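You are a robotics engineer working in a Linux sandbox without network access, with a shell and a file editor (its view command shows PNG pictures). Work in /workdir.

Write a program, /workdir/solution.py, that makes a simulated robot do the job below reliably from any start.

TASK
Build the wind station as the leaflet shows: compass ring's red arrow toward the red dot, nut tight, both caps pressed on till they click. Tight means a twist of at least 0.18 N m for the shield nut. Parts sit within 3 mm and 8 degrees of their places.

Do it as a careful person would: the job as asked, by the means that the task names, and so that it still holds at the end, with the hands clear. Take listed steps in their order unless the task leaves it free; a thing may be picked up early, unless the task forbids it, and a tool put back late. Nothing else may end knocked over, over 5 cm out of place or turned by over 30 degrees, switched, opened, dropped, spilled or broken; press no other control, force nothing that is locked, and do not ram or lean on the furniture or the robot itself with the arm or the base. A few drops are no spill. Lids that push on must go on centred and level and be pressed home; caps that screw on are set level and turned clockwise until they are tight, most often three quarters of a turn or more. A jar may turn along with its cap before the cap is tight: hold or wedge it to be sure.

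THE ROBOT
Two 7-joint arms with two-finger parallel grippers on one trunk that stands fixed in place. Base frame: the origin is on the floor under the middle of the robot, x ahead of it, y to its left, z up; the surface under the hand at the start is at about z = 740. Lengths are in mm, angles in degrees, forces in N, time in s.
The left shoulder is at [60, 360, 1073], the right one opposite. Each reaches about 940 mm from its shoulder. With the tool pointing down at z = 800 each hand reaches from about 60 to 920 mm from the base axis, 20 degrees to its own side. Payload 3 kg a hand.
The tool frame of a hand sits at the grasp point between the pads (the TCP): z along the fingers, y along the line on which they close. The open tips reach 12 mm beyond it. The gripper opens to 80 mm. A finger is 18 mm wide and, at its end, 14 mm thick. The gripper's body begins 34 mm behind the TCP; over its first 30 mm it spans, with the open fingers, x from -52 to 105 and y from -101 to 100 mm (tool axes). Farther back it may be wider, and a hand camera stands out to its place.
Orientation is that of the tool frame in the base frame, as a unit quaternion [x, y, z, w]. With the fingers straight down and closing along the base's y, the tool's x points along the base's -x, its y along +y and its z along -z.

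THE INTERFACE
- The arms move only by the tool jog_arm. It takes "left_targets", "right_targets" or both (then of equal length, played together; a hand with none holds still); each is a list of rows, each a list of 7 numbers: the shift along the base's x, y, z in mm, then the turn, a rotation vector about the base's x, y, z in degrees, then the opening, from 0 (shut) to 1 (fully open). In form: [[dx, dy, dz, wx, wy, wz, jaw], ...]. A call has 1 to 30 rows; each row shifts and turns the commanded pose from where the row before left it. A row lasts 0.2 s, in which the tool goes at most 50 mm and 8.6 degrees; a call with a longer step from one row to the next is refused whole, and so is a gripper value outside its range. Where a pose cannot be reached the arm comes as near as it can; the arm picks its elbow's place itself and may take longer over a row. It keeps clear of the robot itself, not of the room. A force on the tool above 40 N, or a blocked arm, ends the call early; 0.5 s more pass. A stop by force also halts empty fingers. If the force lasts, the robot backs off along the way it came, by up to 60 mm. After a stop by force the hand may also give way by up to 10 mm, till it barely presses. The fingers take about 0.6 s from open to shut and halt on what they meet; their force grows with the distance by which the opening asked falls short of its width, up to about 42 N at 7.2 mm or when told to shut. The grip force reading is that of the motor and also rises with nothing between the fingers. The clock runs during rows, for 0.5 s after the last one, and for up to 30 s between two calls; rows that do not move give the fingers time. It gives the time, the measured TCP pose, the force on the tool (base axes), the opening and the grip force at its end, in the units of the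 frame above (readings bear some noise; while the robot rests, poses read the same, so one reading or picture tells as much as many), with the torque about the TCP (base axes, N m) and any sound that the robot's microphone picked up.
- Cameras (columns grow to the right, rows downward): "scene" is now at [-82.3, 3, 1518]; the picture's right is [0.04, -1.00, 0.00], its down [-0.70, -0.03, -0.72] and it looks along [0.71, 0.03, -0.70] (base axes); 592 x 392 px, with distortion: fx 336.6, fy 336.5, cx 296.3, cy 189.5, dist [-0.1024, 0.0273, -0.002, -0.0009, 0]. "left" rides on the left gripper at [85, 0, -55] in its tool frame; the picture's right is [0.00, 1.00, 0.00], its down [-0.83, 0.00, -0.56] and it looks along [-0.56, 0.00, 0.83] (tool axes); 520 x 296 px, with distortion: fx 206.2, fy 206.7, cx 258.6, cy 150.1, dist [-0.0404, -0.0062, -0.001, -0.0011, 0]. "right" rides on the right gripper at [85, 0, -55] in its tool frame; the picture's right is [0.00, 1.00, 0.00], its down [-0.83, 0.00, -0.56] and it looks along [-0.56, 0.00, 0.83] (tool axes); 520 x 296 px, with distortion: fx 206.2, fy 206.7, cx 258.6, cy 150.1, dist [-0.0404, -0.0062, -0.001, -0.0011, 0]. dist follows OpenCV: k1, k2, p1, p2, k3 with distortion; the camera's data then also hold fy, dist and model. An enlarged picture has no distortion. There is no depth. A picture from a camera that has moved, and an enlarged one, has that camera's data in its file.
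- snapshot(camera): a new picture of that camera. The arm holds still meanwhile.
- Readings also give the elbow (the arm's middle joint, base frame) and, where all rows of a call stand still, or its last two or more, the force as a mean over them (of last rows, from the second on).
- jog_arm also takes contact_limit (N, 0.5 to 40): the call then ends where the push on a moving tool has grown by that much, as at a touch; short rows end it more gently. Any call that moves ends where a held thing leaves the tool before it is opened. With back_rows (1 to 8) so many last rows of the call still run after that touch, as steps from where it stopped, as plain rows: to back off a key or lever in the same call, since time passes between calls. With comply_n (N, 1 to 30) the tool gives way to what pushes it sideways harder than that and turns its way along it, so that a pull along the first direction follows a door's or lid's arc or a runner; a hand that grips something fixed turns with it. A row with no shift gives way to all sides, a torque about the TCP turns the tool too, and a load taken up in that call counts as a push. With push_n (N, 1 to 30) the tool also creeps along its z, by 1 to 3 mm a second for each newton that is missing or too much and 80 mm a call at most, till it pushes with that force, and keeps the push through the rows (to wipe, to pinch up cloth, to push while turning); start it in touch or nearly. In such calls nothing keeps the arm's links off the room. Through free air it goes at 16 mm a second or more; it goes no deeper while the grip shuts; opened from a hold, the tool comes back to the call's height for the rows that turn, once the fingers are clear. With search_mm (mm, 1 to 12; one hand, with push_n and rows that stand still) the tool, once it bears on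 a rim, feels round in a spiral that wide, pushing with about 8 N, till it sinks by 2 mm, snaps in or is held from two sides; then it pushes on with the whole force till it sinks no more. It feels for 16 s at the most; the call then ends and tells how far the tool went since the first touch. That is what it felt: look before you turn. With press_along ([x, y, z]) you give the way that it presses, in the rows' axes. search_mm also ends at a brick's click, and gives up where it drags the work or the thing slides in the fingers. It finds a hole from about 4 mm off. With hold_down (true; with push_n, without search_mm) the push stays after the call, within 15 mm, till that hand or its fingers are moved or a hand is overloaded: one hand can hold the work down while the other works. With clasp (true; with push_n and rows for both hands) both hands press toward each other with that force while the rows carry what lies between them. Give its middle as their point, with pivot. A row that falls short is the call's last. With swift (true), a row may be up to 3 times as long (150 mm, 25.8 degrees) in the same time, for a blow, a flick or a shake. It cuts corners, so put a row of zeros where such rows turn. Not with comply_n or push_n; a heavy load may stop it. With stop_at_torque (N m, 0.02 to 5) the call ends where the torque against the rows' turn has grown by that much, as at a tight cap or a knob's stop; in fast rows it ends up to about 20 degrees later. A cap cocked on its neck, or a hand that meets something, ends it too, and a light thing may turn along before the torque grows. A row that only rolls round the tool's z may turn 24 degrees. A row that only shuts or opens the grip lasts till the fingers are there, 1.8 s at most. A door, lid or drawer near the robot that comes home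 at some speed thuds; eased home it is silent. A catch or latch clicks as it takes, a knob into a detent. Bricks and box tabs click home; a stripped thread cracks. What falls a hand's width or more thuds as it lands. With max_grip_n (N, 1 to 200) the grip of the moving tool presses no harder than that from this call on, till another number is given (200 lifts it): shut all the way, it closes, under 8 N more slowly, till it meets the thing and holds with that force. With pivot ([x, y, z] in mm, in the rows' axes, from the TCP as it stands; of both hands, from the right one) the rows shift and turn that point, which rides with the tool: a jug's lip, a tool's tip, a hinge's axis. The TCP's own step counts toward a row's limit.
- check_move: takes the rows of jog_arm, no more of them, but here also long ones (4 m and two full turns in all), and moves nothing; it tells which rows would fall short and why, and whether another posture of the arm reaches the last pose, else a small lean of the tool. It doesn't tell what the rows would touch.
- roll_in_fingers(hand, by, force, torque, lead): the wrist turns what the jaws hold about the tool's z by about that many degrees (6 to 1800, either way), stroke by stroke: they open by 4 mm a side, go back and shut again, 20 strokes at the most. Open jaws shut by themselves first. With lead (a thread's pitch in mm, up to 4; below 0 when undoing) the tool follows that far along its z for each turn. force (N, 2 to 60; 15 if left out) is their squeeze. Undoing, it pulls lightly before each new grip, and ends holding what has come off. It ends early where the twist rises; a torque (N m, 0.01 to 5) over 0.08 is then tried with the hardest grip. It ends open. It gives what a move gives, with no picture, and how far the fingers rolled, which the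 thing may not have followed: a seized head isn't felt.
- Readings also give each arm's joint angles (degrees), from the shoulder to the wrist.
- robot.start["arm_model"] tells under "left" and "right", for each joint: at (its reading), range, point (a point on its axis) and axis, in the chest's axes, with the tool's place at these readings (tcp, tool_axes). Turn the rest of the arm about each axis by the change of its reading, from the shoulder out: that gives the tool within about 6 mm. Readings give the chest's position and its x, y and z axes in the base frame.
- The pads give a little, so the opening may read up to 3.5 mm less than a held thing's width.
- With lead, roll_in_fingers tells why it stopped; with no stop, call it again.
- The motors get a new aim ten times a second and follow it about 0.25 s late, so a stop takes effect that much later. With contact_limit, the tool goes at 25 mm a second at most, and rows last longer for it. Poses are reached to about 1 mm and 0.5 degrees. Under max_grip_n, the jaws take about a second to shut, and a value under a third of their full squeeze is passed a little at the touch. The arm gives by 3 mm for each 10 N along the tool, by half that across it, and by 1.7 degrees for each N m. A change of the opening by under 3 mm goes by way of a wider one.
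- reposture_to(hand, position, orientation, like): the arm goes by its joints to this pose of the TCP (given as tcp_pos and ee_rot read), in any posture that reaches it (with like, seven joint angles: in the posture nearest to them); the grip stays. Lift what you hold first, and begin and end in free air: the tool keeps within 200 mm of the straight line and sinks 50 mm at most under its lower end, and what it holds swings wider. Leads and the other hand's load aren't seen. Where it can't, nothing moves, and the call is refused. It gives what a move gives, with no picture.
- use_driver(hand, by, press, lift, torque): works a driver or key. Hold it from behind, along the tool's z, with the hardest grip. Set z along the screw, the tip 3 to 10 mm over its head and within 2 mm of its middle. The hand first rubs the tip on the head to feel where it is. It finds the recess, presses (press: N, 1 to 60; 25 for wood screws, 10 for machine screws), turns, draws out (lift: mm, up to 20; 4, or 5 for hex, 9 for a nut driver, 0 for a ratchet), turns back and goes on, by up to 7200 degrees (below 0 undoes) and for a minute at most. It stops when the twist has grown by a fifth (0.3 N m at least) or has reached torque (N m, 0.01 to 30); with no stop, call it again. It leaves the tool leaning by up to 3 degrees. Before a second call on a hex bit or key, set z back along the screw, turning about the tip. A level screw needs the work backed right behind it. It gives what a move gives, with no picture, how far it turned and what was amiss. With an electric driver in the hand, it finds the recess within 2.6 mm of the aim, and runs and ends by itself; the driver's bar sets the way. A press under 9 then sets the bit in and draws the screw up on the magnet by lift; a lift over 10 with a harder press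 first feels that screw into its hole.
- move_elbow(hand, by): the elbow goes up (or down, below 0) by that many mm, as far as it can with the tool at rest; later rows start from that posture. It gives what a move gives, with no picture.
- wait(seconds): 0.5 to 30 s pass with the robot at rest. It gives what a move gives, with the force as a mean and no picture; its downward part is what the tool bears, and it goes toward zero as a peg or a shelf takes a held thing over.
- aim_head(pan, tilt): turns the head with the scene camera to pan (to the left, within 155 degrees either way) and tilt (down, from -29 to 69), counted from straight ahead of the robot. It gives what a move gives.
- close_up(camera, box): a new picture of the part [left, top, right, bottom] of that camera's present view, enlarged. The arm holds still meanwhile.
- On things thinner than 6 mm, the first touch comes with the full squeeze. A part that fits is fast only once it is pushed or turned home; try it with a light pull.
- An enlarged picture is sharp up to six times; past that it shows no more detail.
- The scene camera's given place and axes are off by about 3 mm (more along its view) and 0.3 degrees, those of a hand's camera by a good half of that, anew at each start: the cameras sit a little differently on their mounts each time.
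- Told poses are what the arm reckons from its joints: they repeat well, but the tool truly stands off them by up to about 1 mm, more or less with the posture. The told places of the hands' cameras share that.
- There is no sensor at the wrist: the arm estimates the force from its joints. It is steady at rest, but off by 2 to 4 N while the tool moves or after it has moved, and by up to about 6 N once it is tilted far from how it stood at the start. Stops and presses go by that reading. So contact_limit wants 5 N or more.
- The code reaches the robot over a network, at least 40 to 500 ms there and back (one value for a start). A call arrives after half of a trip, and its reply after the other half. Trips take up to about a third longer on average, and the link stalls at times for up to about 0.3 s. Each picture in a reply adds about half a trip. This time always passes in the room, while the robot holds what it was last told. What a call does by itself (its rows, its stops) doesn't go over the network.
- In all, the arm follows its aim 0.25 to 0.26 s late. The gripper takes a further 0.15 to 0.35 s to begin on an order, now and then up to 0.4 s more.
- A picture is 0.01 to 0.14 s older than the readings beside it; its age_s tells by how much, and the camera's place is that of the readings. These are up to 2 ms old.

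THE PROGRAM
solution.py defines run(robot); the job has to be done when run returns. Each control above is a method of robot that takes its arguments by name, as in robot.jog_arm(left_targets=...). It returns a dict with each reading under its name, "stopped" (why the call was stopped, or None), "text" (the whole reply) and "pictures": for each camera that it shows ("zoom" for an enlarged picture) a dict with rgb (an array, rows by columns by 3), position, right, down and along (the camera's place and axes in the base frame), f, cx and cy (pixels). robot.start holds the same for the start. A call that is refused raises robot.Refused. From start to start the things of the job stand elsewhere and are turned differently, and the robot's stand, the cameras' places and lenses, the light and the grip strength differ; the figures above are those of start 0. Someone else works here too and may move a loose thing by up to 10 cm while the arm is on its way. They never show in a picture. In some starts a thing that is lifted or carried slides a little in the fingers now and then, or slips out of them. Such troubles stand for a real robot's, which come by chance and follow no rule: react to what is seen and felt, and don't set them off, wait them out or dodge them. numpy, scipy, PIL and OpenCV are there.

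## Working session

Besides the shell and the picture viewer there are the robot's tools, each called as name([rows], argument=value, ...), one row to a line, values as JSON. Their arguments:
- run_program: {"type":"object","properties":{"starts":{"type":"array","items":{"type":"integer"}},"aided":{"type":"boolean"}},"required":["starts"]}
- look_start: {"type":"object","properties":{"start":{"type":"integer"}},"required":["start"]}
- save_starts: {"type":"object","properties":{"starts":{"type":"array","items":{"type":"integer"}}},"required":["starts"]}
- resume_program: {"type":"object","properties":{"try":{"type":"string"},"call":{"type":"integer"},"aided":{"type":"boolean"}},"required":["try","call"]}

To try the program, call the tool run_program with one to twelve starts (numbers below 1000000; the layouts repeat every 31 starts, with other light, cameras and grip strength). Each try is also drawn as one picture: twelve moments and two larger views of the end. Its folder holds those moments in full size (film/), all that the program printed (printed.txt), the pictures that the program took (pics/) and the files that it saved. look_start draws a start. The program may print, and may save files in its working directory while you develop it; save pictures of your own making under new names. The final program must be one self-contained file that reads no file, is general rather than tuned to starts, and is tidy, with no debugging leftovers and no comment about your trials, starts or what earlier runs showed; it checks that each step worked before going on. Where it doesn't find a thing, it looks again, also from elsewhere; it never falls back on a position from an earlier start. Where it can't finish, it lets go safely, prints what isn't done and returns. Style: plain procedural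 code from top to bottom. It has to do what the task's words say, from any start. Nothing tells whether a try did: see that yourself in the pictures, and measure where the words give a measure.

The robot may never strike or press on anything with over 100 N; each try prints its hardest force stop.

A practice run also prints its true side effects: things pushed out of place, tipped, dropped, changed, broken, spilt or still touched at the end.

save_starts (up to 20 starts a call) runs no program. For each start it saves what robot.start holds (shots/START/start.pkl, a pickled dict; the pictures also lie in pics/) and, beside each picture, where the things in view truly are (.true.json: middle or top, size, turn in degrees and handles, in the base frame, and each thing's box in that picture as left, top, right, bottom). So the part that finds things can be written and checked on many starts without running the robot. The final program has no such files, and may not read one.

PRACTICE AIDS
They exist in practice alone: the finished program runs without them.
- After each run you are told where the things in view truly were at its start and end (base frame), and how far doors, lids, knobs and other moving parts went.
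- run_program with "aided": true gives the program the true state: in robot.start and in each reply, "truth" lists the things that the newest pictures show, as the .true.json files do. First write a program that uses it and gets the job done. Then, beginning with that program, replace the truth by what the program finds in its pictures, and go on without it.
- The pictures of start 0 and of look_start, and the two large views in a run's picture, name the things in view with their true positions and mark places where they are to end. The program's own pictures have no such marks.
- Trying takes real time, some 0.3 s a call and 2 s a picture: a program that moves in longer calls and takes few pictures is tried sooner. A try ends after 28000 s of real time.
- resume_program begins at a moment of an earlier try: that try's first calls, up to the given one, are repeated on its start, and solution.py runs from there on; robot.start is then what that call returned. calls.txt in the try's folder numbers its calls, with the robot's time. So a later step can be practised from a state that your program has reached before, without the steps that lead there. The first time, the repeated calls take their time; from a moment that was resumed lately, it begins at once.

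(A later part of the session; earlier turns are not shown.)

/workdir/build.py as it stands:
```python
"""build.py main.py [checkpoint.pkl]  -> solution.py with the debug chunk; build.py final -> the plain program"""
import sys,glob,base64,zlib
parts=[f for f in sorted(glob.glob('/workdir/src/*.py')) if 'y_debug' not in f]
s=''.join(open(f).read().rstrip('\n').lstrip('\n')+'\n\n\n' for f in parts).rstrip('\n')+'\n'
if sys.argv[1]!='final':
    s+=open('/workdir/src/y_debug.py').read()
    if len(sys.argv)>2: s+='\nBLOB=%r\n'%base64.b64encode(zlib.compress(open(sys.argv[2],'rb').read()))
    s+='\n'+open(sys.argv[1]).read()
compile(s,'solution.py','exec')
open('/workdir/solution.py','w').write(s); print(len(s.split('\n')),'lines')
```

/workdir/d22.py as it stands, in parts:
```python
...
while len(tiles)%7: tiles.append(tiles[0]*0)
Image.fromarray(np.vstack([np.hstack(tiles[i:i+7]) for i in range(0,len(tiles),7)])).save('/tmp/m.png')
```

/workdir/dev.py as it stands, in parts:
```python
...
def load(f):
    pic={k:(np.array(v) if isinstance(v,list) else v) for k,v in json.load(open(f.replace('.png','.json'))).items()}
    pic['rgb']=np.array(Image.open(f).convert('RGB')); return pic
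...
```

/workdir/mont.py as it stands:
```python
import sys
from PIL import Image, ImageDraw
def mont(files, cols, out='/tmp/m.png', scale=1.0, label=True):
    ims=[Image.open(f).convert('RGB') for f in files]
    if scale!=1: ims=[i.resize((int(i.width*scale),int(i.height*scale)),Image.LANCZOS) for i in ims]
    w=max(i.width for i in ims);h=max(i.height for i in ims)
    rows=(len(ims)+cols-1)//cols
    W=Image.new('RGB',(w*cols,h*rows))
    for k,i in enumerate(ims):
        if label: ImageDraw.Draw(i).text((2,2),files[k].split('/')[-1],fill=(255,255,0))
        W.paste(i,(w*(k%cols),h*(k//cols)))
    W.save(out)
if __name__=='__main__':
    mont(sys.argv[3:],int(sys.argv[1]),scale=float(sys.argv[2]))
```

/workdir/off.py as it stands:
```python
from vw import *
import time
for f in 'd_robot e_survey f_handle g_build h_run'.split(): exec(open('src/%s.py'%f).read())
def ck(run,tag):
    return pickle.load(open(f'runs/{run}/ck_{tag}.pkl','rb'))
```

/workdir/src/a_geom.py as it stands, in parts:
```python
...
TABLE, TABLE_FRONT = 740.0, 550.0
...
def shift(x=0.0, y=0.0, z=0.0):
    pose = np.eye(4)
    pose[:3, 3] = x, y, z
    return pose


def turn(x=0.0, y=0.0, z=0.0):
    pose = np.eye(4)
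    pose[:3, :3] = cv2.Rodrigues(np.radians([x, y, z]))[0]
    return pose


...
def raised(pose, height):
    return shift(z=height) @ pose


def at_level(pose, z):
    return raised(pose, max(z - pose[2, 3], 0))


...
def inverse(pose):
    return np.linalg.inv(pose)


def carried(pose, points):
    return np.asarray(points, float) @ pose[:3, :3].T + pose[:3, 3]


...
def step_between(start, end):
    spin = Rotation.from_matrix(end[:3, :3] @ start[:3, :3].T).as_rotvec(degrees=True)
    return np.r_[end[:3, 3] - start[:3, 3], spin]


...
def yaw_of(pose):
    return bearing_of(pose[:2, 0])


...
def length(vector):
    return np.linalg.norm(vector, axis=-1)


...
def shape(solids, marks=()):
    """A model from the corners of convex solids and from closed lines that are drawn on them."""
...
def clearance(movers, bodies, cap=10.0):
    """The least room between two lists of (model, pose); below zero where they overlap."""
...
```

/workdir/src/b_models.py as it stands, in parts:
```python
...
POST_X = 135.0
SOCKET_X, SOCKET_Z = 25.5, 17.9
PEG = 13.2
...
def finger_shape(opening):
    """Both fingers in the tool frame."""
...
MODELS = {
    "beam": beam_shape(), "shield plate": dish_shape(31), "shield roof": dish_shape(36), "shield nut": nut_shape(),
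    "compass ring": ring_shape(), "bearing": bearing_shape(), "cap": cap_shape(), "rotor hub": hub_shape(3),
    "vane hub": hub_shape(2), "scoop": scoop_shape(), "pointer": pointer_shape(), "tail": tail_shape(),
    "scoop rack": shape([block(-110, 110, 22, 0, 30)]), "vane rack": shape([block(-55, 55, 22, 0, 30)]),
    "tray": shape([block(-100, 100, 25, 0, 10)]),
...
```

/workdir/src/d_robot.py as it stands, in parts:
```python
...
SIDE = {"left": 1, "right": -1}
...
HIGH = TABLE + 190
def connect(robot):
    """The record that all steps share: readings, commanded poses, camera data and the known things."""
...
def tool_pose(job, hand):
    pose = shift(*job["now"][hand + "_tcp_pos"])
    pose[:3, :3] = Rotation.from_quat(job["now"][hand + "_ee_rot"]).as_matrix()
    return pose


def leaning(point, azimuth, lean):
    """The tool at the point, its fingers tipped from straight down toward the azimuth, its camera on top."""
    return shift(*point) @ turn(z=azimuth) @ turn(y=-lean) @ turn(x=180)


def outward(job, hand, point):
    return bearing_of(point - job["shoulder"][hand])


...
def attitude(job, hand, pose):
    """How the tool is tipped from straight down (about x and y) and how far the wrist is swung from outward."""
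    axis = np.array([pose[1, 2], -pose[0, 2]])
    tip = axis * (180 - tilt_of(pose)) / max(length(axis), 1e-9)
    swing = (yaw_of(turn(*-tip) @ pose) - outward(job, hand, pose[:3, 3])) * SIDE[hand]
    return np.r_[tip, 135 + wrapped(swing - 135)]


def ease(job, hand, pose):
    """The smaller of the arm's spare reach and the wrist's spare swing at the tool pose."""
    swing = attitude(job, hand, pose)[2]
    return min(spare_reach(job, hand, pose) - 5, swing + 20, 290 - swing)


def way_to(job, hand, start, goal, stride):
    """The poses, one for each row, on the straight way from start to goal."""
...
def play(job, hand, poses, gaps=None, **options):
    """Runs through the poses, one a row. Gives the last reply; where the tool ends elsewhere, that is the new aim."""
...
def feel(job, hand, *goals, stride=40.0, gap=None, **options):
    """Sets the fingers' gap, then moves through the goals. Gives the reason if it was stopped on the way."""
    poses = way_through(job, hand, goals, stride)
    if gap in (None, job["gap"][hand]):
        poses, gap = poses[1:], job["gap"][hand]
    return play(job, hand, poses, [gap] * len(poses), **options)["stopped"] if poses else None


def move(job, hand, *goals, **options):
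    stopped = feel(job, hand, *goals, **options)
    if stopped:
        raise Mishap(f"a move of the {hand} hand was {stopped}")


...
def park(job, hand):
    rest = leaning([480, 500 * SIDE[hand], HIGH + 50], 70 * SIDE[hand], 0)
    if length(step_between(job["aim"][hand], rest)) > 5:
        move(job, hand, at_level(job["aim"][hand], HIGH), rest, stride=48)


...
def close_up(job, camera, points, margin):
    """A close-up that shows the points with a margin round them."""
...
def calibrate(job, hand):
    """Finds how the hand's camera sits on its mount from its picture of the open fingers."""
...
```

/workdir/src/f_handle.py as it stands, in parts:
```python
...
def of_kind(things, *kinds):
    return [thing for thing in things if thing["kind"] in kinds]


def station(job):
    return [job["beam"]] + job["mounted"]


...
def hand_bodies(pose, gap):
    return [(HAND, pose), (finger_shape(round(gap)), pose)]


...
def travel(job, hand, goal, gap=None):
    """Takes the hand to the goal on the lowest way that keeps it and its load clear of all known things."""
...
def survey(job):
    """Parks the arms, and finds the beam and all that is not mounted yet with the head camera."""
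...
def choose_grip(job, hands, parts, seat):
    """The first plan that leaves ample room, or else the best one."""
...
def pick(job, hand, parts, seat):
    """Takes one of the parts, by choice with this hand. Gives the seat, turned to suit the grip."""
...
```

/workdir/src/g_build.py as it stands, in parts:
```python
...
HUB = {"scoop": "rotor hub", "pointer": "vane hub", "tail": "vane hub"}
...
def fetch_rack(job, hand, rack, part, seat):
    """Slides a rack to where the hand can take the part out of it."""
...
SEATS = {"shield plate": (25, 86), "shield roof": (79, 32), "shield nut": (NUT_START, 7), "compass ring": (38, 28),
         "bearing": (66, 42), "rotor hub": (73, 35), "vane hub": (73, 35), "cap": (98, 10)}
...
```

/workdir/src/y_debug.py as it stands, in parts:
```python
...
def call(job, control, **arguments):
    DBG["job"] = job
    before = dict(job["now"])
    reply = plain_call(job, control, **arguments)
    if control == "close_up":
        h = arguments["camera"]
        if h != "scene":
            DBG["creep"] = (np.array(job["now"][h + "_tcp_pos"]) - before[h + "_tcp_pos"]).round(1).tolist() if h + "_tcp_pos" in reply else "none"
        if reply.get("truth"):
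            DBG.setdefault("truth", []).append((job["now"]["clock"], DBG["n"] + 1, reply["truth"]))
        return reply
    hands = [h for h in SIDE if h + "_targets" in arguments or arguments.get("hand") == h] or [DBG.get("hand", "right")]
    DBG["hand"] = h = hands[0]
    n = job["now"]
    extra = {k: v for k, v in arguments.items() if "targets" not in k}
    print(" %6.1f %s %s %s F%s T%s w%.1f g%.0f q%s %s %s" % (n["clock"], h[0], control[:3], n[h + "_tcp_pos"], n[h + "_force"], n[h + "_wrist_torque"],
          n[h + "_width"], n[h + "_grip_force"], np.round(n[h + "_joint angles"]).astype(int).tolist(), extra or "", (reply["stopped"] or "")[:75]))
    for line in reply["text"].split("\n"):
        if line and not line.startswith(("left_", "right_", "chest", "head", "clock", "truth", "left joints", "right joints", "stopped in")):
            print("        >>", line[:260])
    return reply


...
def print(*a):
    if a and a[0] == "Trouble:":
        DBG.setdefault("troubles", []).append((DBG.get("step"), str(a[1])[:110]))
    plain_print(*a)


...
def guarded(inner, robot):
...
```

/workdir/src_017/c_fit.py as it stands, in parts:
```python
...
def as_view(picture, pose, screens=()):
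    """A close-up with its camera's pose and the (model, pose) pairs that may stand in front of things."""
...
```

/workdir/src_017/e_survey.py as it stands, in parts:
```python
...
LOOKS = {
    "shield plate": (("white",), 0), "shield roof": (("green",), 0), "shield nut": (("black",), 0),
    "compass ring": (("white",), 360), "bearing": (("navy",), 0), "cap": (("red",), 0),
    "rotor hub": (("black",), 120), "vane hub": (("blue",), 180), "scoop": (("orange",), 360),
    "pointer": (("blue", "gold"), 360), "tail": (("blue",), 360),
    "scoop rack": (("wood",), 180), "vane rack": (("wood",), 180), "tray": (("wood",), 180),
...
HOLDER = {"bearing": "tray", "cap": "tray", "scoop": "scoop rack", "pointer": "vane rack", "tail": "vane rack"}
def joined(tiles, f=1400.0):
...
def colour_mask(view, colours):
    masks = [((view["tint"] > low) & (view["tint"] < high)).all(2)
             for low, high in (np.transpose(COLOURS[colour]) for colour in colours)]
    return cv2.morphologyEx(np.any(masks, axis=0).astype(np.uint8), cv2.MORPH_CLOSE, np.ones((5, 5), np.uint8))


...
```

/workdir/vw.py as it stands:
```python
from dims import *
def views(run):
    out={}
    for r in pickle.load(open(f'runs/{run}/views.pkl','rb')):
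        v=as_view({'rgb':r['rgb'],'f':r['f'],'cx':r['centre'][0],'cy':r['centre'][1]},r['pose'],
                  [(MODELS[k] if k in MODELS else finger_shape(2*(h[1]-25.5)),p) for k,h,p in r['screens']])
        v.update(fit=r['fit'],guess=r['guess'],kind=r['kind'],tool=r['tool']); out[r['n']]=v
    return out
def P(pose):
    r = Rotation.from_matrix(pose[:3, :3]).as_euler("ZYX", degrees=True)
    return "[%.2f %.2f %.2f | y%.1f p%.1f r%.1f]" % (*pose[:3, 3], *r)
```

```bash
cd /workdir && cat > e2.py <<'E'
NAMES = {"bearing": "spindle bearing", "cap": "spindle cap", "scoop": "wind scoop", "pointer": "vane pointer", "tail": "vane tail"}
def slim(v):
    return {"rgb": v["rgb"].clip(0, 255).astype(np.uint8), "pose": v["pose"], "f": v["f"], "centre": v["centre"], "tool": v.get("tool")}
def experiment(robot):
    job = connect(robot)
    rng = np.random.default_rng(int(abs(robot.start["left_tcp_pos"][0] * 10)))
    for hand in SIDE:
        calibrate(job, hand)
    survey(job)
    data = []
    order = [("right", "tail"), ("left", "scoop"), ("right", "pointer"), ("left", "scoop"), ("right", "shield plate"), ("left", "cap"), ("right", "compass ring"),
             ("left", "rotor hub"), ("right", "vane hub"), ("left", "bearing"), ("right", "shield roof"), ("right", "shield nut")]
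    for hand, kind in order:
        try:
            parts = sorted(of_kind(job["things"], kind), key=lambda part: length(part["pose"][:3, 3] - job["shoulder"][hand]))
            post = 0 if kind.startswith("shield") else -POST_X * SIDE[hand]
            if kind in HUB:
                axis = carried(job["beam"]["pose"], [post, 0, 73])
                seat, parts, top = shift(*axis) @ turn(z=outward(job, hand, axis)) @ shift(SOCKET_X, 0, SOCKET_Z), parts[:1], PEG
                for rack in of_kind(job["things"], HOLDER[kind]):
                    if choose_grip(job, [hand], parts, seat)["merit"] < 3:
                        fetch_rack(job, hand, rack, parts[0], seat)
            else:
                seat, top = job["beam"]["pose"] @ shift(post, 0, SEATS[kind][0]) @ turn(z=-90), SEATS[kind][1]
            seat = pick(job, hand, parts, seat)
            hand = job["load"]["hand"]
            over = raised(seat @ inverse(job["load"]["held"]), max(top, 70 * (kind == "compass ring")) + 16 + 12 * (kind in HUB))
            over = shift(*carried(turn(z=yaw_of(over)), [-30, 0, 0])) @ over
            first = at_level(job["aim"][hand], TABLE + 75)
            poses = way_to(job, hand, first, over, 40)
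            move(job, hand, first)
            k = rng.integers(0, len(poses))
            poses = poses[:k + 3]
            play(job, hand, poses, [0] * k + [min(job["load"]["width"] + 16, 80)] * (len(poses) - k))
            call(job, "wait", seconds=1)
            where = tool_pose(job, hand)
            job["load"] = None
            move(job, hand, at_level(job["aim"][hand], HIGH), gap=80)
            for h in SIDE:
                park(job, h)
            truth = call(job, "snapshot", camera="scene").get("truth", [])
            mine = [t for t in truth if t["name"] == NAMES.get(kind, kind)]
            old = [t["pose"][:2, 3] for t in of_kind(job["things"], kind)] + [d["true"]["centre"][:2] for d in data if d["kind"] == kind and d["true"]]
            mine = [t for t in mine if all(length(np.array(t["centre"][:2]) - o) > (36 if kind == "scoop" and t["tilt"] < 8 else 5) for o in old)]
            spot = np.array(mine[0]["centre"]) if mine else np.r_[where[:2, 3], TABLE + 10]
            head = [slim(close_up(job, "scene", [[x, y, TABLE]], 140)) for x in (670, 920) for y in (350, -30, -410) if abs(y - spot[1]) < 260 and abs(x - spot[0]) < 200]
            print("DROP", kind, where[:3, 3].round(), [(t["centre"], t["tilt"], t["foot_top_z"]) for t in mine])
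            views = []
            look = "left" if spot[1] > 0 else "right"
            az = outward(job, look, spot)
            for off in ((-110, 0), (-30, 110), (-30, -110)):
                pose = leaning(np.r_[spot[:2], TABLE + 165] + carried(turn(z=az), [*off, 0]), az, 34)
                while ease(job, look, pose) < 8:
                    pose = shift(*carried(turn(z=az), [-10, 0, 0])) @ pose
                travel(job, look, pose, 80)
                views.append(slim(close_up(job, look, [spot], MODELS[kind]["radius"] + (25 if mine else 70))))
            data.append({"kind": kind, "true": mine[0] if mine else None, "from": where, "head": head, "views": views, "truth": truth,
                         "known": [(t["kind"], t["pose"]) for t in station(job) + job["things"]]})
            pickle.dump(data, open("drops.pkl", "wb"))
        except Mishap as e:
            print("Trouble:", e)
            job["load"] = None
            for h in SIDE:
                job["aim"][h] = tool_pose(job, h)
                feel(job, h, at_level(job["aim"][h], HIGH), gap=80, stride=15)
def run(robot):
    guarded(experiment, robot)
E
python3 build.py e2.py
```

```text
1630 lines
```

run_program(starts=[36,42,40,33,62,38], aided=true)

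```text
start 36: the program ran to its end; ended at 489 s after 266 calls; force stops 0; side effects: none; picture: runs/018_start36/film.png
truly, at the start (base frame, mm): spindle bearing middle [602.0, 63.0, 753.0], turned -87.0 degrees; spindle bearing middle [605.0, 13.0, 753.0], turned -87.0 degrees; rotor hub middle [634.0, 148.0, 752.0], turned -108.0 degrees; wind scoop middle [755.0, 371.0, 775.0], turned 61.0 degrees; wind scoop middle [820.0, 334.0, 775.0], turned 61.0 degrees; wind scoop middle [886.0, 298.0, 775.0], turned 61.0 degrees; compass ring middle [634.0, -175.0, 745.0], turned -58.0 degrees; vane hub middle [647.0, -318.0, 752.0], turned -73.0 degrees; vane tail middle [923.0, -357.0, 785.0], turned -53.0 degrees; vane pointer middle [868.0, -383.0, 768.0], turned -53.0 degrees; shield plate middle [725.0, 113.0, 751.0], turned -85.0 degrees; shield plate middle [716.0, -13.0, 751.0], turned -109.0 degrees; shield plate middle [727.0, -158.0, 751.0], turned -89.0 degrees; shield roof middle [759.0, -272.0, 751.0], turned -65.0 degrees; spindle cap middle [607.0, -37.0, 758.0], turned -87.0 degrees; spindle cap middle [609.0, -87.0, 758.0], turned -87.0 degrees
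truly, at the end (base frame, mm): spindle bearing middle [774.0, 83.0, 743.0], turned 31.0 degrees; spindle bearing middle [605.0, 13.0, 753.0], turned -87.0 degrees; rotor hub middle [700.0, 158.0, 752.0], turned -127.0 degrees; wind scoop middle [663.0, 230.0, 749.0], turned -128.0 degrees; wind scoop middle [797.0, 202.0, 751.0], turned 23.0 degrees; wind scoop middle [885.0, 298.0, 775.0], turned 61.0 degrees; compass ring middle [661.0, -172.0, 745.0], turned -35.0 degrees; vane hub middle [661.0, -288.0, 749.0], turned -34.0 degrees; vane tail middle [953.0, -153.0, 744.0], turned 0.0 degrees; vane pointer middle [954.0, -212.0, 753.0], turned 106.0 degrees; shield plate middle [725.0, 111.0, 751.0], turned -85.0 degrees; shield plate middle [716.0, -13.0, 751.0], turned -109.0 degrees; shield plate middle [761.0, -58.0, 764.0], turned -57.0 degrees; shield roof middle [758.0, 1.0, 754.0], turned -177.0 degrees; spindle cap middle [727.0, 56.0, 748.0], turned -69.0 degrees; spindle cap middle [609.0, -87.0, 758.0], turned -87.0 degrees
140]  
  488.7 r wai [773.7, -290.5, 905.4] F[-0.1, -1.6, -0.7] T[0.08, -0.09, -0.06] w80.0 g0 q[-46, 52, 55, 104, -80, 23, -140] {'seconds': 0.5} 
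CHECKPOINT end clock 488.7




























































































































































































































































































































































































































































































































































































































































































































































































































































































































































































































































































































































































































































































































































































































































































































































































































































































































































































































































































































































































































































































































































































































































































































































































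 TROUBLES None step None

start 42: the program ran to its end; ended at 530 s after 260 calls; force stops 0; side effects: none; picture: runs/018_start42/film.png
truly, at the start (base frame, mm): spindle bearing middle [618.0, 85.0, 753.0], turned -89.0 degrees; spindle bearing middle [619.0, 35.0, 753.0], turned -89.0 degrees; rotor hub middle [671.0, 155.0, 752.0], turned -91.0 degrees; wind scoop middle [675.0, 268.0, 775.0], turned 101.0 degrees; wind scoop middle [749.0, 283.0, 775.0], turned 101.0 degrees; wind scoop middle [822.0, 297.0, 775.0], turned 101.0 degrees; compass ring middle [616.0, -174.0, 745.0], turned -63.0 degrees; vane hub middle [666.0, -280.0, 752.0], turned -75.0 degrees; vane tail middle [843.0, -402.0, 785.0], turned -69.0 degrees; vane pointer middle [783.0, -412.0, 768.0], turned -69.0 degrees; shield plate middle [716.0, 66.0, 751.0], turned -96.0 degrees; shield plate middle [723.0, -23.0, 751.0], turned -87.0 degrees; shield plate middle [728.0, -132.0, 751.0], turned -107.0 degrees; shield roof middle [765.0, -257.0, 751.0], turned -87.0 degrees; spindle cap middle [620.0, -15.0, 758.0], turned -89.0 degrees; spindle cap middle [622.0, -65.0, 758.0], turned -89.0 degrees
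truly, at the end (base frame, mm): spindle bearing middle [729.0, 107.0, 751.0], turned -133.0 degrees; spindle bearing middle [619.0, 35.0, 753.0], turned -89.0 degrees; rotor hub middle [741.0, 134.0, 752.0], turned -146.0 degrees; wind scoop middle [902.0, 130.0, 750.0], turned -54.0 degrees; wind scoop middle [921.0, 34.0, 749.0], turned 112.0 degrees; wind scoop middle [822.0, 297.0, 775.0], turned 101.0 degrees; compass ring middle [685.0, -168.0, 745.0], turned 0.0 degrees; vane hub middle [767.0, -212.0, 752.0], turned -11.0 degrees; vane tail middle [872.0, -326.0, 744.0], turned -51.0 degrees; vane pointer middle [899.0, -230.0, 753.0], turned 44.0 degrees; shield plate middle [716.0, 66.0, 751.0], turned -96.0 degrees; shield plate middle [723.0, -23.0, 751.0], turned -87.0 degrees; shield plate middle [794.0, -36.0, 777.0], turned -109.0 degrees; shield roof middle [767.0, -139.0, 767.0], turned -89.0 degrees; spindle cap middle [690.0, 11.0, 748.0], turned 35.0 degrees; spindle cap middle [622.0, -65.0, 758.0], turned -89.0 degrees
 -174]  
  530.2 r wai [735.3, -278.9, 905.5] F[-0.4, -0.8, -1.8] T[0.01, -0.3, 0.12] w79.7 g0 q[-15, 30, 19, 119, -23, -1, -174] {'seconds': 0.5} 
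CHECKPOINT end clock 530.2




























































































































































































































































































































































































































































































































































































































































































































































































































































































































































































































































































































































































































































































































































































































































































































































































































































































































































































































































































































































































































































































































































































































































































































































































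 TROUBLES None step None

start 40: the program ran to its end; ended at 485 s after 238 calls; force stops 0; side effects: none; picture: runs/018_start40/film.png
truly, at the start (base frame, mm): spindle bearing middle [650.0, 52.0, 753.0], turned -98.0 degrees; spindle bearing middle [643.0, 2.0, 753.0], turned -98.0 degrees; rotor hub middle [638.0, 138.0, 752.0], turned -96.0 degrees; wind scoop middle [642.0, 301.0, 775.0], turned 101.0 degrees; wind scoop middle [715.0, 315.0, 775.0], turned 101.0 degrees; wind scoop middle [789.0, 330.0, 775.0], turned 101.0 degrees; compass ring middle [615.0, -193.0, 745.0], turned -58.0 degrees; vane hub middle [643.0, -285.0, 752.0], turned -126.0 degrees; vane tail middle [906.0, -284.0, 785.0], turned -58.0 degrees; vane pointer middle [848.0, -305.0, 768.0], turned -58.0 degrees; shield plate middle [727.0, 59.0, 751.0], turned -100.0 degrees; shield plate middle [727.0, -28.0, 751.0], turned -97.0 degrees; shield plate middle [723.0, -111.0, 751.0], turned -89.0 degrees; shield roof middle [751.0, -285.0, 751.0], turned -87.0 degrees; spindle cap middle [636.0, -48.0, 758.0], turned -98.0 degrees; spindle cap middle [630.0, -97.0, 758.0], turned -98.0 degrees
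truly, at the end (base frame, mm): spindle bearing middle [790.0, 110.0, 767.0], turned -140.0 degrees; spindle bearing middle [643.0, 2.0, 753.0], turned -98.0 degrees; rotor hub middle [697.0, 149.0, 752.0], turned 11.0 degrees; wind scoop middle [748.0, 86.0, 754.0], turned -65.0 degrees; wind scoop middle [840.0, 121.0, 778.0], turned 3.0 degrees; wind scoop middle [789.0, 330.0, 775.0], turned 101.0 degrees; compass ring middle [610.0, -189.0, 745.0], turned -55.0 degrees; vane hub middle [725.0, -238.0, 752.0], turned 62.0 degrees; vane tail middle [929.0, -258.0, 744.0], turned 102.0 degrees; vane pointer middle [897.0, -232.0, 747.0], turned -3.0 degrees; shield plate middle [725.0, 58.0, 751.0], turned -100.0 degrees; shield plate middle [727.0, -28.0, 751.0], turned -97.0 degrees; shield plate middle [703.0, -187.0, 751.0], turned -90.0 degrees; shield roof middle [758.0, -134.0, 765.0], turned -90.0 degrees; spindle cap middle [690.0, 40.0, 748.0], turned -121.0 degrees; spindle cap middle [630.0, -97.0, 758.0], turned -98.0 degrees
ck 485.1


















































































































































































































































































































































































































































































































































































































































































































































































































































































































































































































































































































































































































































































































































































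









































































































































































































































































































































































































































































































































































































































































































































































































































































































































































































 TROUBLES [(None, 'the shield plate is not where it was'), (None, 'a move of the right hand was stopped in row 5 (right hand): the held thing left the tool; the commanded pose i')] step None

start 33: the program ran to its end; ended at 471 s after 267 calls; force stops 0; side effects: none; picture: runs/018_start33/film.png
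truly, at the start (base frame, mm): spindle bearing middle [622.0, 71.0, 753.0], turned -84.0 degrees; spindle bearing middle [628.0, 21.0, 753.0], turned -84.0 degrees; rotor hub middle [673.0, 156.0, 752.0], turned -75.0 degrees; wind scoop middle [637.0, 278.0, 775.0], turned 105.0 degrees; wind scoop middle [709.0, 298.0, 775.0], turned 105.0 degrees; wind scoop middle [781.0, 318.0, 775.0], turned 105.0 degrees; compass ring middle [638.0, -157.0, 745.0], turned -82.0 degrees; vane hub middle [619.0, -336.0, 752.0], turned -120.0 degrees; vane tail middle [962.0, -385.0, 785.0], turned -93.0 degrees; vane pointer middle [903.0, -370.0, 768.0], turned -93.0 degrees; shield plate middle [725.0, 48.0, 751.0], turned -92.0 degrees; shield plate middle [730.0, -40.0, 751.0], turned -95.0 degrees; shield plate middle [733.0, -175.0, 751.0], turned -85.0 degrees; shield roof middle [807.0, -294.0, 751.0], turned -89.0 degrees; spindle cap middle [633.0, -29.0, 758.0], turned -84.0 degrees; spindle cap middle [638.0, -79.0, 758.0], turned -84.0 degrees
truly, at the end (base frame, mm): spindle bearing middle [728.0, 94.0, 743.0], turned 44.0 degrees; spindle bearing middle [628.0, 21.0, 753.0], turned -84.0 degrees; rotor hub middle [743.0, 138.0, 752.0], turned -81.0 degrees; wind scoop middle [760.0, 89.0, 751.0], turned -115.0 degrees; wind scoop middle [742.0, 318.0, 768.0], turned 100.0 degrees; wind scoop middle [781.0, 318.0, 775.0], turned 105.0 degrees; compass ring middle [707.0, -161.0, 745.0], turned -54.0 degrees; vane hub middle [711.0, -240.0, 752.0], turned -50.0 degrees; vane tail middle [921.0, -181.0, 744.0], turned -12.0 degrees; vane pointer middle [752.0, -305.0, 746.0], turned 130.0 degrees; shield plate middle [725.0, 48.0, 751.0], turned -91.0 degrees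; shield plate middle [730.0, -40.0, 751.0], turned -95.0 degrees; shield plate middle [747.0, -102.0, 751.0], turned -88.0 degrees; shield roof middle [798.0, -118.0, 775.0], turned -87.0 degrees; spindle cap middle [666.0, 65.0, 748.0], turned 51.0 degrees; spindle cap middle [638.0, -79.0, 758.0], turned -84.0 degrees
, -171]  
  470.6 r wai [791.8, -226.1, 904.7] F[0.1, -1.7, -0.4] T[0.13, -0.16, 0.12] w79.9 g0 q[-11, 39, 21, 104, -28, 7, -171] {'seconds': 0.5} 
CHECKPOINT end clock 470.6














































































































































































































































































































































































































































































































































































































































































































































































































































































































































































































































































































































































































































































































































































































































































































































































































































































































































































































































































































































































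













































































































































































































































































































































































































 TROUBLES None step None

start 62: the program ran to its end; ended at 395 s after 227 calls; force stops 0; side effects: none; picture: runs/018_start62/film.png
truly, at the start (base frame, mm): spindle bearing middle [636.0, 64.0, 753.0], turned -98.0 degrees; spindle bearing middle [629.0, 14.0, 753.0], turned -98.0 degrees; rotor hub middle [624.0, 155.0, 752.0], turned -76.0 degrees; wind scoop middle [708.0, 313.0, 775.0], turned 102.0 degrees; wind scoop middle [782.0, 329.0, 775.0], turned 102.0 degrees; wind scoop middle [855.0, 344.0, 775.0], turned 102.0 degrees; compass ring middle [627.0, -185.0, 745.0], turned -45.0 degrees; vane hub middle [658.0, -303.0, 752.0], turned -79.0 degrees; vane tail middle [962.0, -305.0, 785.0], turned -106.0 degrees; vane pointer middle [907.0, -277.0, 768.0], turned -106.0 degrees; shield plate middle [717.0, 106.0, 751.0], turned -82.0 degrees; shield plate middle [731.0, -36.0, 751.0], turned -78.0 degrees; shield plate middle [730.0, -131.0, 751.0], turned -103.0 degrees; shield roof middle [824.0, -305.0, 751.0], turned -104.0 degrees; spindle cap middle [621.0, -35.0, 758.0], turned -98.0 degrees; spindle cap middle [614.0, -85.0, 758.0], turned -98.0 degrees
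truly, at the end (base frame, mm): spindle bearing middle [750.0, 12.0, 750.0], turned -107.0 degrees; spindle bearing middle [629.0, 14.0, 753.0], turned -98.0 degrees; rotor hub middle [671.0, 143.0, 752.0], turned -76.0 degrees; wind scoop middle [846.0, 125.0, 774.0], turned -26.0 degrees; wind scoop middle [826.0, 170.0, 749.0], turned 7.0 degrees; wind scoop middle [856.0, 344.0, 775.0], turned 102.0 degrees; compass ring middle [695.0, -170.0, 745.0], turned 80.0 degrees; vane hub middle [754.0, -217.0, 749.0], turned 7.0 degrees; vane tail middle [962.0, -305.0, 785.0], turned -106.0 degrees; vane pointer middle [907.0, -277.0, 768.0], turned -106.0 degrees; shield plate middle [717.0, 106.0, 751.0], turned -82.0 degrees; shield plate middle [730.0, -34.0, 751.0], turned -78.0 degrees; shield plate middle [745.0, -111.0, 751.0], turned -102.0 degrees; shield roof middle [822.0, -247.0, 751.0], turned -102.0 degrees; spindle cap middle [704.0, 31.0, 750.0], turned -85.0 degrees; spindle cap middle [614.0, -85.0, 758.0], turned -98.0 degrees
-32, 66, 61, 87, -81, 34, -148] {'seconds': 0.5} 
CHECKPOINT end clock 395.1










































































































































































































































































































































































































































































































































































































































































































































































































































































































































































































































































































































































































































































































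

















































































































































































































































































































































































































































































































































































































































































































































































































































































































































































































































































 TROUBLES [(None, 'the vane rack cannot be slid into reach'), (None, 'the vane rack cannot be slid into reach')] step None

start 38: the program ran to its end; ended at 375 s after 225 calls; force stops 0; side effects: none; picture: runs/018_start38/film.png
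truly, at the start (base frame, mm): spindle bearing middle [645.0, 46.0, 753.0], turned -96.0 degrees; spindle bearing middle [640.0, -4.0, 753.0], turned -96.0 degrees; rotor hub middle [666.0, 172.0, 752.0], turned -94.0 degrees; wind scoop middle [793.0, 305.0, 775.0], turned 118.0 degrees; wind scoop middle [859.0, 340.0, 775.0], turned 118.0 degrees; wind scoop middle [926.0, 375.0, 775.0], turned 118.0 degrees; compass ring middle [628.0, -197.0, 745.0], turned -66.0 degrees; vane hub middle [623.0, -286.0, 752.0], turned -59.0 degrees; vane tail middle [895.0, -319.0, 785.0], turned -92.0 degrees; vane pointer middle [836.0, -304.0, 768.0], turned -92.0 degrees; shield plate middle [727.0, 91.0, 751.0], turned -96.0 degrees; shield plate middle [728.0, -20.0, 751.0], turned -93.0 degrees; shield plate middle [721.0, -162.0, 751.0], turned -94.0 degrees; shield roof middle [746.0, -285.0, 751.0], turned -90.0 degrees; spindle cap middle [635.0, -53.0, 758.0], turned -96.0 degrees; spindle cap middle [630.0, -103.0, 758.0], turned -96.0 degrees
truly, at the end (base frame, mm): spindle bearing middle [759.0, 109.0, 745.0], turned -134.0 degrees; spindle bearing middle [640.0, -4.0, 753.0], turned -96.0 degrees; rotor hub middle [717.0, 154.0, 752.0], turned -117.0 degrees; wind scoop middle [843.0, 180.0, 749.0], turned -47.0 degrees; wind scoop middle [859.0, 340.0, 775.0], turned 118.0 degrees; wind scoop middle [926.0, 375.0, 775.0], turned 118.0 degrees; compass ring middle [654.0, -198.0, 745.0], turned -45.0 degrees; vane hub middle [715.0, -205.0, 749.0], turned -153.0 degrees; vane tail middle [896.0, -319.0, 785.0], turned -91.0 degrees; vane pointer middle [855.0, -244.0, 746.0], turned -28.0 degrees; shield plate middle [725.0, 90.0, 751.0], turned -95.0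 degrees; shield plate middle [728.0, -20.0, 751.0], turned -93.0 degrees; shield plate middle [765.0, -76.0, 765.0], turned -83.0 degrees; shield roof middle [762.0, -219.0, 765.0], turned -82.0 degrees; spindle cap middle [701.0, 13.0, 748.0], turned -83.0 degrees; spindle cap middle [630.0, -103.0, 758.0], turned -96.0 degrees
31, 50, 44, 97, -66, 19, -147] {'seconds': 0.5} 
CHECKPOINT end clock 375.1








































































































































































































































































































































































































































































































































































































































































































































































































































































































































































































































































































































































































































































































































































































































































































































































































































































































































































































































































































































































































































































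



















































































































































































































































































































 TROUBLES [(None, 'the vane rack cannot be slid into reach'), (None, 'the scoop rack cannot be slid into reach')] step None
```

```bash
cd /workdir && cat > d24.py <<'E'
import pickle,glob,numpy as np,cv2
from PIL import Image
D={}
for f in sorted(glob.glob('runs/018_*/drops.pkl')):
    for d in pickle.load(open(f,'rb')): D.setdefault(d['kind'],[]).append((f.split('/')[1][9:],d))
tiles=[]
for k,l in D.items():
    print(k,[(s,d['true'] and d['true']['tilt'],d['true'] and int(d['true']['foot_top_z'][0]-740)) for s,d in l])
    for s,d in l:
        if not d['true'] or d['true']['tilt']>3:
            im=d['views'][0]['rgb']; h,w=im.shape[:2]; im=cv2.resize(im[:,(w-h)//2:(w+h)//2],(160,160),interpolation=cv2.INTER_AREA)
            cv2.putText(im,'%s %s %s'%(s,k[-7:],d['true'] and d['true']['tilt']),(2,12),0,.42,(255,255,0),1); tiles.append(im)
while len(tiles)%9: tiles.append(tiles[0]*0)
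Image.fromarray(np.vstack([np.hstack(tiles[i:i+9]) for i in range(0,len(tiles),9)])).save('/tmp/m.png')
E
python3 d24.py
```

```text
tail [('33', 89, -6), ('36', 89, -6), ('40', 89, -6), ('42', 89, -6)]
scoop [('33', 108, -16), ('33', 85, -5), ('36', 90, -12), ('36', 90, -4), ('38', 90, -12), ('40', 107, -4), ('40', 35, 11), ('42', 76, -16), ('42', 90, -12), ('62', 35, 12), ('62', 90, -12)]
pointer [('33', 90, -1), ('36', 180, 0), ('38', 90, -1), ('40', 19, -15), ('42', 180, 0)]
shield plate [('33', 0, 0), ('36', 31, -6), ('38', 31, -2), ('42', 10, 20), ('62', 0, 0)]
cap [('33', 0, 0), ('36', 0, 0), ('38', 0, 0), ('40', 0, 0), ('42', 180, 0), ('62', 90, -4)]
compass ring [('33', 0, 0), ('36', 0, 0), ('38', 0, 0), ('42', 0, 0), ('62', 0, 0)]
rotor hub [('33', 0, 0), ('36', 0, 0), ('38', 0, 0), ('40', 0, 0), ('42', 0, 0), ('62', 0, 0)]
vane hub [('33', 0, 0), ('36', 90, 0), ('38', 90, 0), ('40', 0, 0), ('42', 0, 0), ('62', 90, 0)]
bearing [('33', 180, 0), ('36', 180, 0), ('38', 9, 0), ('40', 0, 24), ('42', 67, -4), ('62', 90, -4)]
shield roof [('33', 0, 24), ('36', 157, -15), ('38', 27, -5), ('40', 24, 0), ('42', 30, 0), ('62', 0, 0)]
shield nut [('33', None, None), ('36', None, None), ('38', None, None), ('40', None, None), ('42', None, None), ('62', None, None)]
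```

View /tmp/m.png

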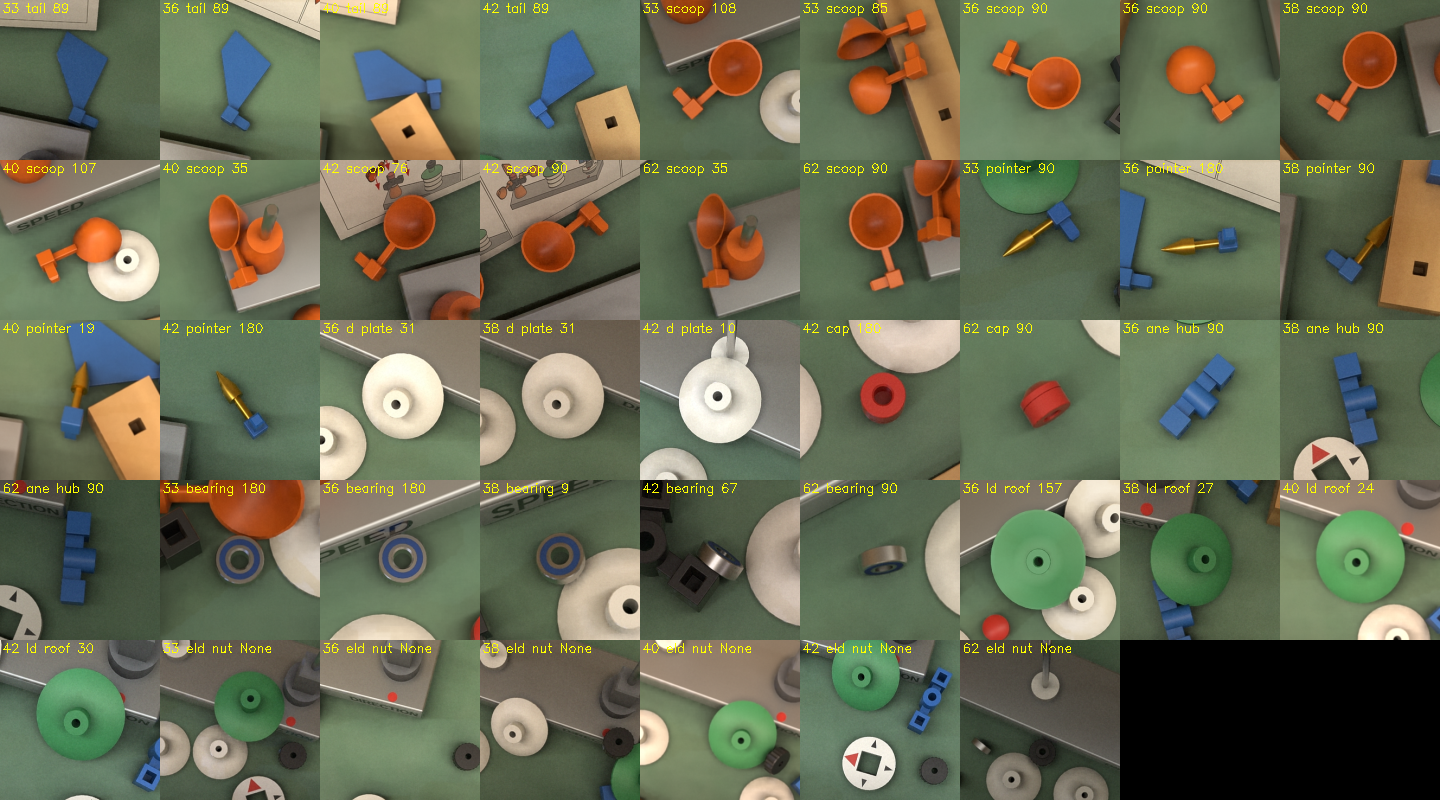

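```bash
cd /workdir && cat > e3.py <<'E'
def experiment(robot):
    job = connect(robot)
    M = np.array([600, 0, 1000.0])
    for hand in SIDE:
        park(job, hand)
    def rows(hand, goal):
        poses = [job["aim"][hand]] + way_to(job, hand, job["aim"][hand], goal, 48)
        poses = poses[::-1][::3][::-1]
        poses = [job["aim"][hand]] + poses
        return [step_between(a, b).round(1).tolist() + [1.0] for a, b in zip(poses, poses[1:])]
    first = True
    for spread, pitch, rolls in ((90, 0, (0, 90)), (90, 0, (90, 0)), (90, 0, (180, 270)), (90, 0, (270, 180)), (65, 45, (0, 90)), (65, 45, (90, 180)), (65, 80, (180, 270)), (65, 10, (270, 0))):
        goals = {h: shift(*M) @ turn(y=-pitch) @ turn(x=-spread * SIDE[h]) @ turn(x=180) @ turn(z=roll) for h, roll in zip(SIDE, rolls)}
        back = next(b for b in range(6, 80, 2) if clearance(hand_bodies(goals["left"] @ shift(z=-b), 40), hand_bodies(goals["right"] @ shift(z=-b), 40)) > 5)
        out = []
        for h in SIDE:
            if first:
                r = robot.check_move(**{h + "_targets": rows(h, goals[h] @ shift(z=-120))})
                print("RES check", {k: str(v)[:300] for k, v in r.items() if k != "truth"})
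            feel(job, h, goals[h] @ shift(z=-120), gap=40)
        first = False
        for h in SIDE:
            r = robot.check_move(**{h + "_targets": [step_between(job["aim"][h], goals[h] @ shift(z=-back)).round(1).tolist() + [0.5]]})
            s = feel(job, h, goals[h] @ shift(z=-back), stride=15)
            out.append((h[0], r["text"][:150], s, step_between(goals[h] @ shift(z=-back), tool_pose(job, h)).round().astype(int).tolist(), "swing", round(attitude(job, h, goals[h])[2]), np.round(job["now"][h + "_joint angles"]).astype(int).tolist()))
        print("RES", spread, pitch, rolls, back, out)
        for h in SIDE:
            feel(job, h, job["aim"][h] @ shift(z=-130))
def run(robot):
    guarded(experiment, robot)
E
python3 build.py e3.py; python3 mont.py 3 0.75 shots/{1,2,3,4,5,6}/pics/000_scene.png; ls runs/018_start36/s0*
```

```text
1593 lines
runs/018_start36/s003.jpg
runs/018_start36/s004.jpg
runs/018_start36/s005.jpg
```

run_program(starts=[36], aided=true)

```text
start 36: the program ran to its end; ended at 156 s after 72 calls; force stops 0; side effects: none; picture: runs/019_start36/film.png
truly, at the start (base frame, mm): spindle bearing middle [602.0, 63.0, 753.0], turned -87.0 degrees; spindle bearing middle [605.0, 13.0, 753.0], turned -87.0 degrees; rotor hub middle [634.0, 148.0, 752.0], turned -108.0 degrees; wind scoop middle [755.0, 371.0, 775.0], turned 61.0 degrees; wind scoop middle [820.0, 334.0, 775.0], turned 61.0 degrees; wind scoop middle [886.0, 298.0, 775.0], turned 61.0 degrees; compass ring middle [634.0, -175.0, 745.0], turned -58.0 degrees; vane hub middle [647.0, -318.0, 752.0], turned -73.0 degrees; vane tail middle [923.0, -357.0, 785.0], turned -53.0 degrees; vane pointer middle [868.0, -383.0, 768.0], turned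 -53.0 degrees; shield plate middle [725.0, 113.0, 751.0], turned -85.0 degrees; shield plate middle [716.0, -13.0, 751.0], turned -109.0 degrees; shield plate middle [727.0, -158.0, 751.0], turned -89.0 degrees; shield roof middle [759.0, -272.0, 751.0], turned -65.0 degrees; spindle cap middle [607.0, -37.0, 758.0], turned -87.0 degrees; spindle cap middle [609.0, -87.0, 758.0], turned -87.0 degrees
truly, at the end (base frame, mm): spindle bearing middle [602.0, 63.0, 753.0], turned -87.0 degrees; spindle bearing middle [605.0, 13.0, 753.0], turned -87.0 degrees; rotor hub middle [634.0, 148.0, 752.0], turned -108.0 degrees; wind scoop middle [755.0, 371.0, 775.0], turned 61.0 degrees; wind scoop middle [820.0, 334.0, 775.0], turned 61.0 degrees; wind scoop middle [886.0, 298.0, 775.0], turned 61.0 degrees; compass ring middle [634.0, -175.0, 745.0], turned -58.0 degrees; vane hub middle [647.0, -318.0, 752.0], turned -73.0 degrees; vane tail middle [923.0, -357.0, 785.0], turned -53.0 degrees; vane pointer middle [868.0, -383.0, 768.0], turned -53.0 degrees; shield plate middle [725.0, 113.0, 751.0], turned -85.0 degrees; shield plate middle [716.0, -13.0, 751.0], turned -109.0 degrees; shield plate middle [727.0, -158.0, 751.0], turned -89.0 degrees; shield roof middle [759.0, -272.0, 751.0], turned -65.0 degrees; spindle cap middle [607.0, -37.0, 758.0], turned -87.0 degrees; spindle cap middle [609.0, -87.0, 758.0], turned -87.0 degrees
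]  
  155.8 r wai [590.0, -122.9, 1056.5] F[-3.7, -0.9, -1.3] T[0.22, -0.46, -0.24] w40.0 g0 q[83, 83, -101, 130, 138, 131, -209] {'seconds': 0.5} 
CHECKPOINT end clock 155.8

















































































































































































































































































































































































































































































































































































































































































































































































































































































































































































































































































































































































































































































































































































































































































































































































































































































































































































































































































































































































































































































































































































































































































































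










































































 TROUBLES None step None
```

```bash
cd /workdir && grep -a "^RES" runs/019_start36/printed.txt | sed 's/, /,/g' | cut -c1-700; python3 mont.py 3 0.36 runs/018_start{36,42,40,33,62,38}/s005.jpg
```

```text
RES check {'stopped': 'None','text': 'every row is in reach','every row is in reach': '','pictures': '{}'}
RES check {'stopped': 'None','text': 'every row is in reach','every row is in reach': '','pictures': '{}'}
RES 90 0 (0,90) 6 [('l','every row is in reach',None,[0,0,0,0,0,0],'swing',34,[129,-94,-96,124,3,18,-190]),('r','every row is in reach',None,[1,0,0,0,0,0],'swing',124,[23,26,-7,117,105,82,-143])]
RES 90 0 (90,0) 6 [('l','every row is in reach',None,[0,0,0,0,0,0],'swing',304,[140,-50,-113,117,74,45,37]),('r','every row is in reach',None,[0,0,0,0,0,0],'swing',34,[82,69,-76,122,154,122,-206])]
RES 90 0 (180,270) 6 [('l','every row is in reach',None,[-1,0,0,0,0,0],'swing',214,[136,-60,-106,118,64,36,-49]),('r','every row is in reach',None,[0,1,0,0,0,0],'swing',304,[62,36,-50,119,120,100,43])]
RES 90 0 (270,180) 6 [('l','every row is in reach',None,[0,0,0,0,0,0],'swing',124,[131,-78,-98,121,40,24,-126]),('r','every row is in reach',None,[0,0,0,0,0,0],'swing',214,[68,42,-58,119,126,105,-44])]
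RES 65 45 (0,90) 6 [('l','every row is in reach',None,[0,0,0,0,0,0],'swing',4,[134,-70,-106,131,-32,-11,-187]),('r','every row is in reach',None,[1,0,0,0,0,0],'swing',94,[99,64,-85,130,143,91,-160])]
RES 65 45 (90,180) 6 [('l','every row is in reach',None,[-1,0,1,0,0,0],'swing',274,[136,-59,-95,120,90,1,-22]),('r','every row is in reach',None,[0,0,0,0,0,0],'swing',184,[95,47,-78,128,133,82,-79])]
RES 65 80 (180,270) 6 [('l','every row is in reach',None,[0,0,0,0,0,0],'swing',157,[132,-96,-93,134,9,-22,-95]),('r','every row is in reach',None,[0,0,0,0,0,0],'swing',247,[88,35,-67,131,144,79,-36])]
RES 65 10 (270,0) 6 [('l','every row is in reach',None,[0,0,0,0,0,0],'swing',117,[133,-63,-100,126,6,11,-94]),('r','every row is in reach',None,[0,0,1,0,0,0],'swing',27,[92,84,-92,124,146,114,-205])]
```

View /tmp/m.png

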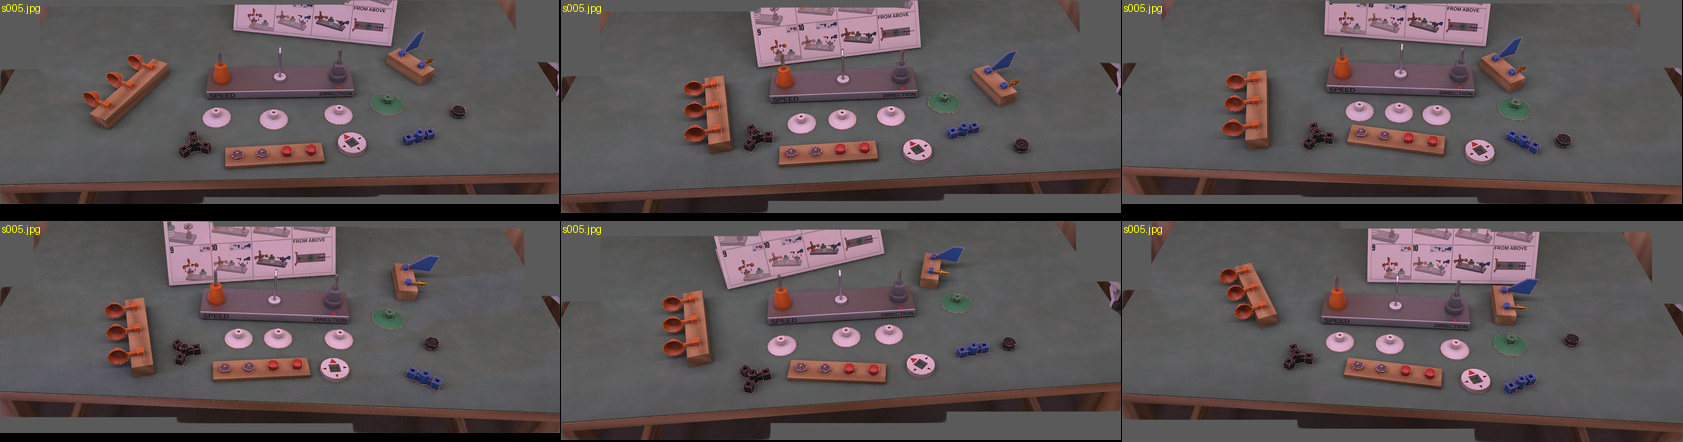

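```bash
cd /workdir && cat > dr.py <<'E'
from off import *
import glob
from PIL import Image
def unslim(r):
    v=as_view({'rgb':r['rgb'],'f':r['f'],'cx':r['centre'][0],'cy':r['centre'][1]},r['pose'])
    if r.get('tool') is not None: v['tool']=r['tool']; v['screens']=[(finger_shape(80),r['tool'])]
    return v
def drops(pat='runs/018_*/drops.pkl'):
    for f in sorted(glob.glob(pat)):
        for i,d in enumerate(pickle.load(open(f,'rb'))):
            d['name']='%s/%d'%(f.split('/')[1][9:],i); yield d
def sheet(tiles,n=9):
    tiles=list(tiles)
    while len(tiles)%n: tiles.append(tiles[0]*0)
    Image.fromarray(np.vstack([np.hstack(tiles[i:i+n]) for i in range(0,len(tiles),n)])).save('/tmp/m.png')
def tile(im,text,size=130):
    h,w=im.shape[:2]; im=cv2.resize(np.ascontiguousarray(im[:,(w-h)//2:(w+h)//2]),(size,size),interpolation=cv2.INTER_AREA)
    cv2.putText(im,text,(2,11),0,.38,(255,255,0),1); return im
E
cat > d25.py <<'E'
from dr import *
T=[]
for d in sorted(drops(),key=lambda d:d['kind']):
    if d['kind'] in('compass ring','rotor hub','cap') and d['name'][:2] in('33','36','38'): continue
    v=joined([unslim(d['views'][1])],700)
    m=colour_mask(v,LOOKS[d['kind']][0])
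    im=v['rgb'].clip(0,255).astype(np.uint8); im[m>0]=(im[m>0]*.4+np.array([0,150,150])).astype(np.uint8)
    T.append(tile(im,d['name']+' '+d['kind'][-5:],120))
sheet(T,12)
E
python3 d25.py
```

```text
(no output)
```

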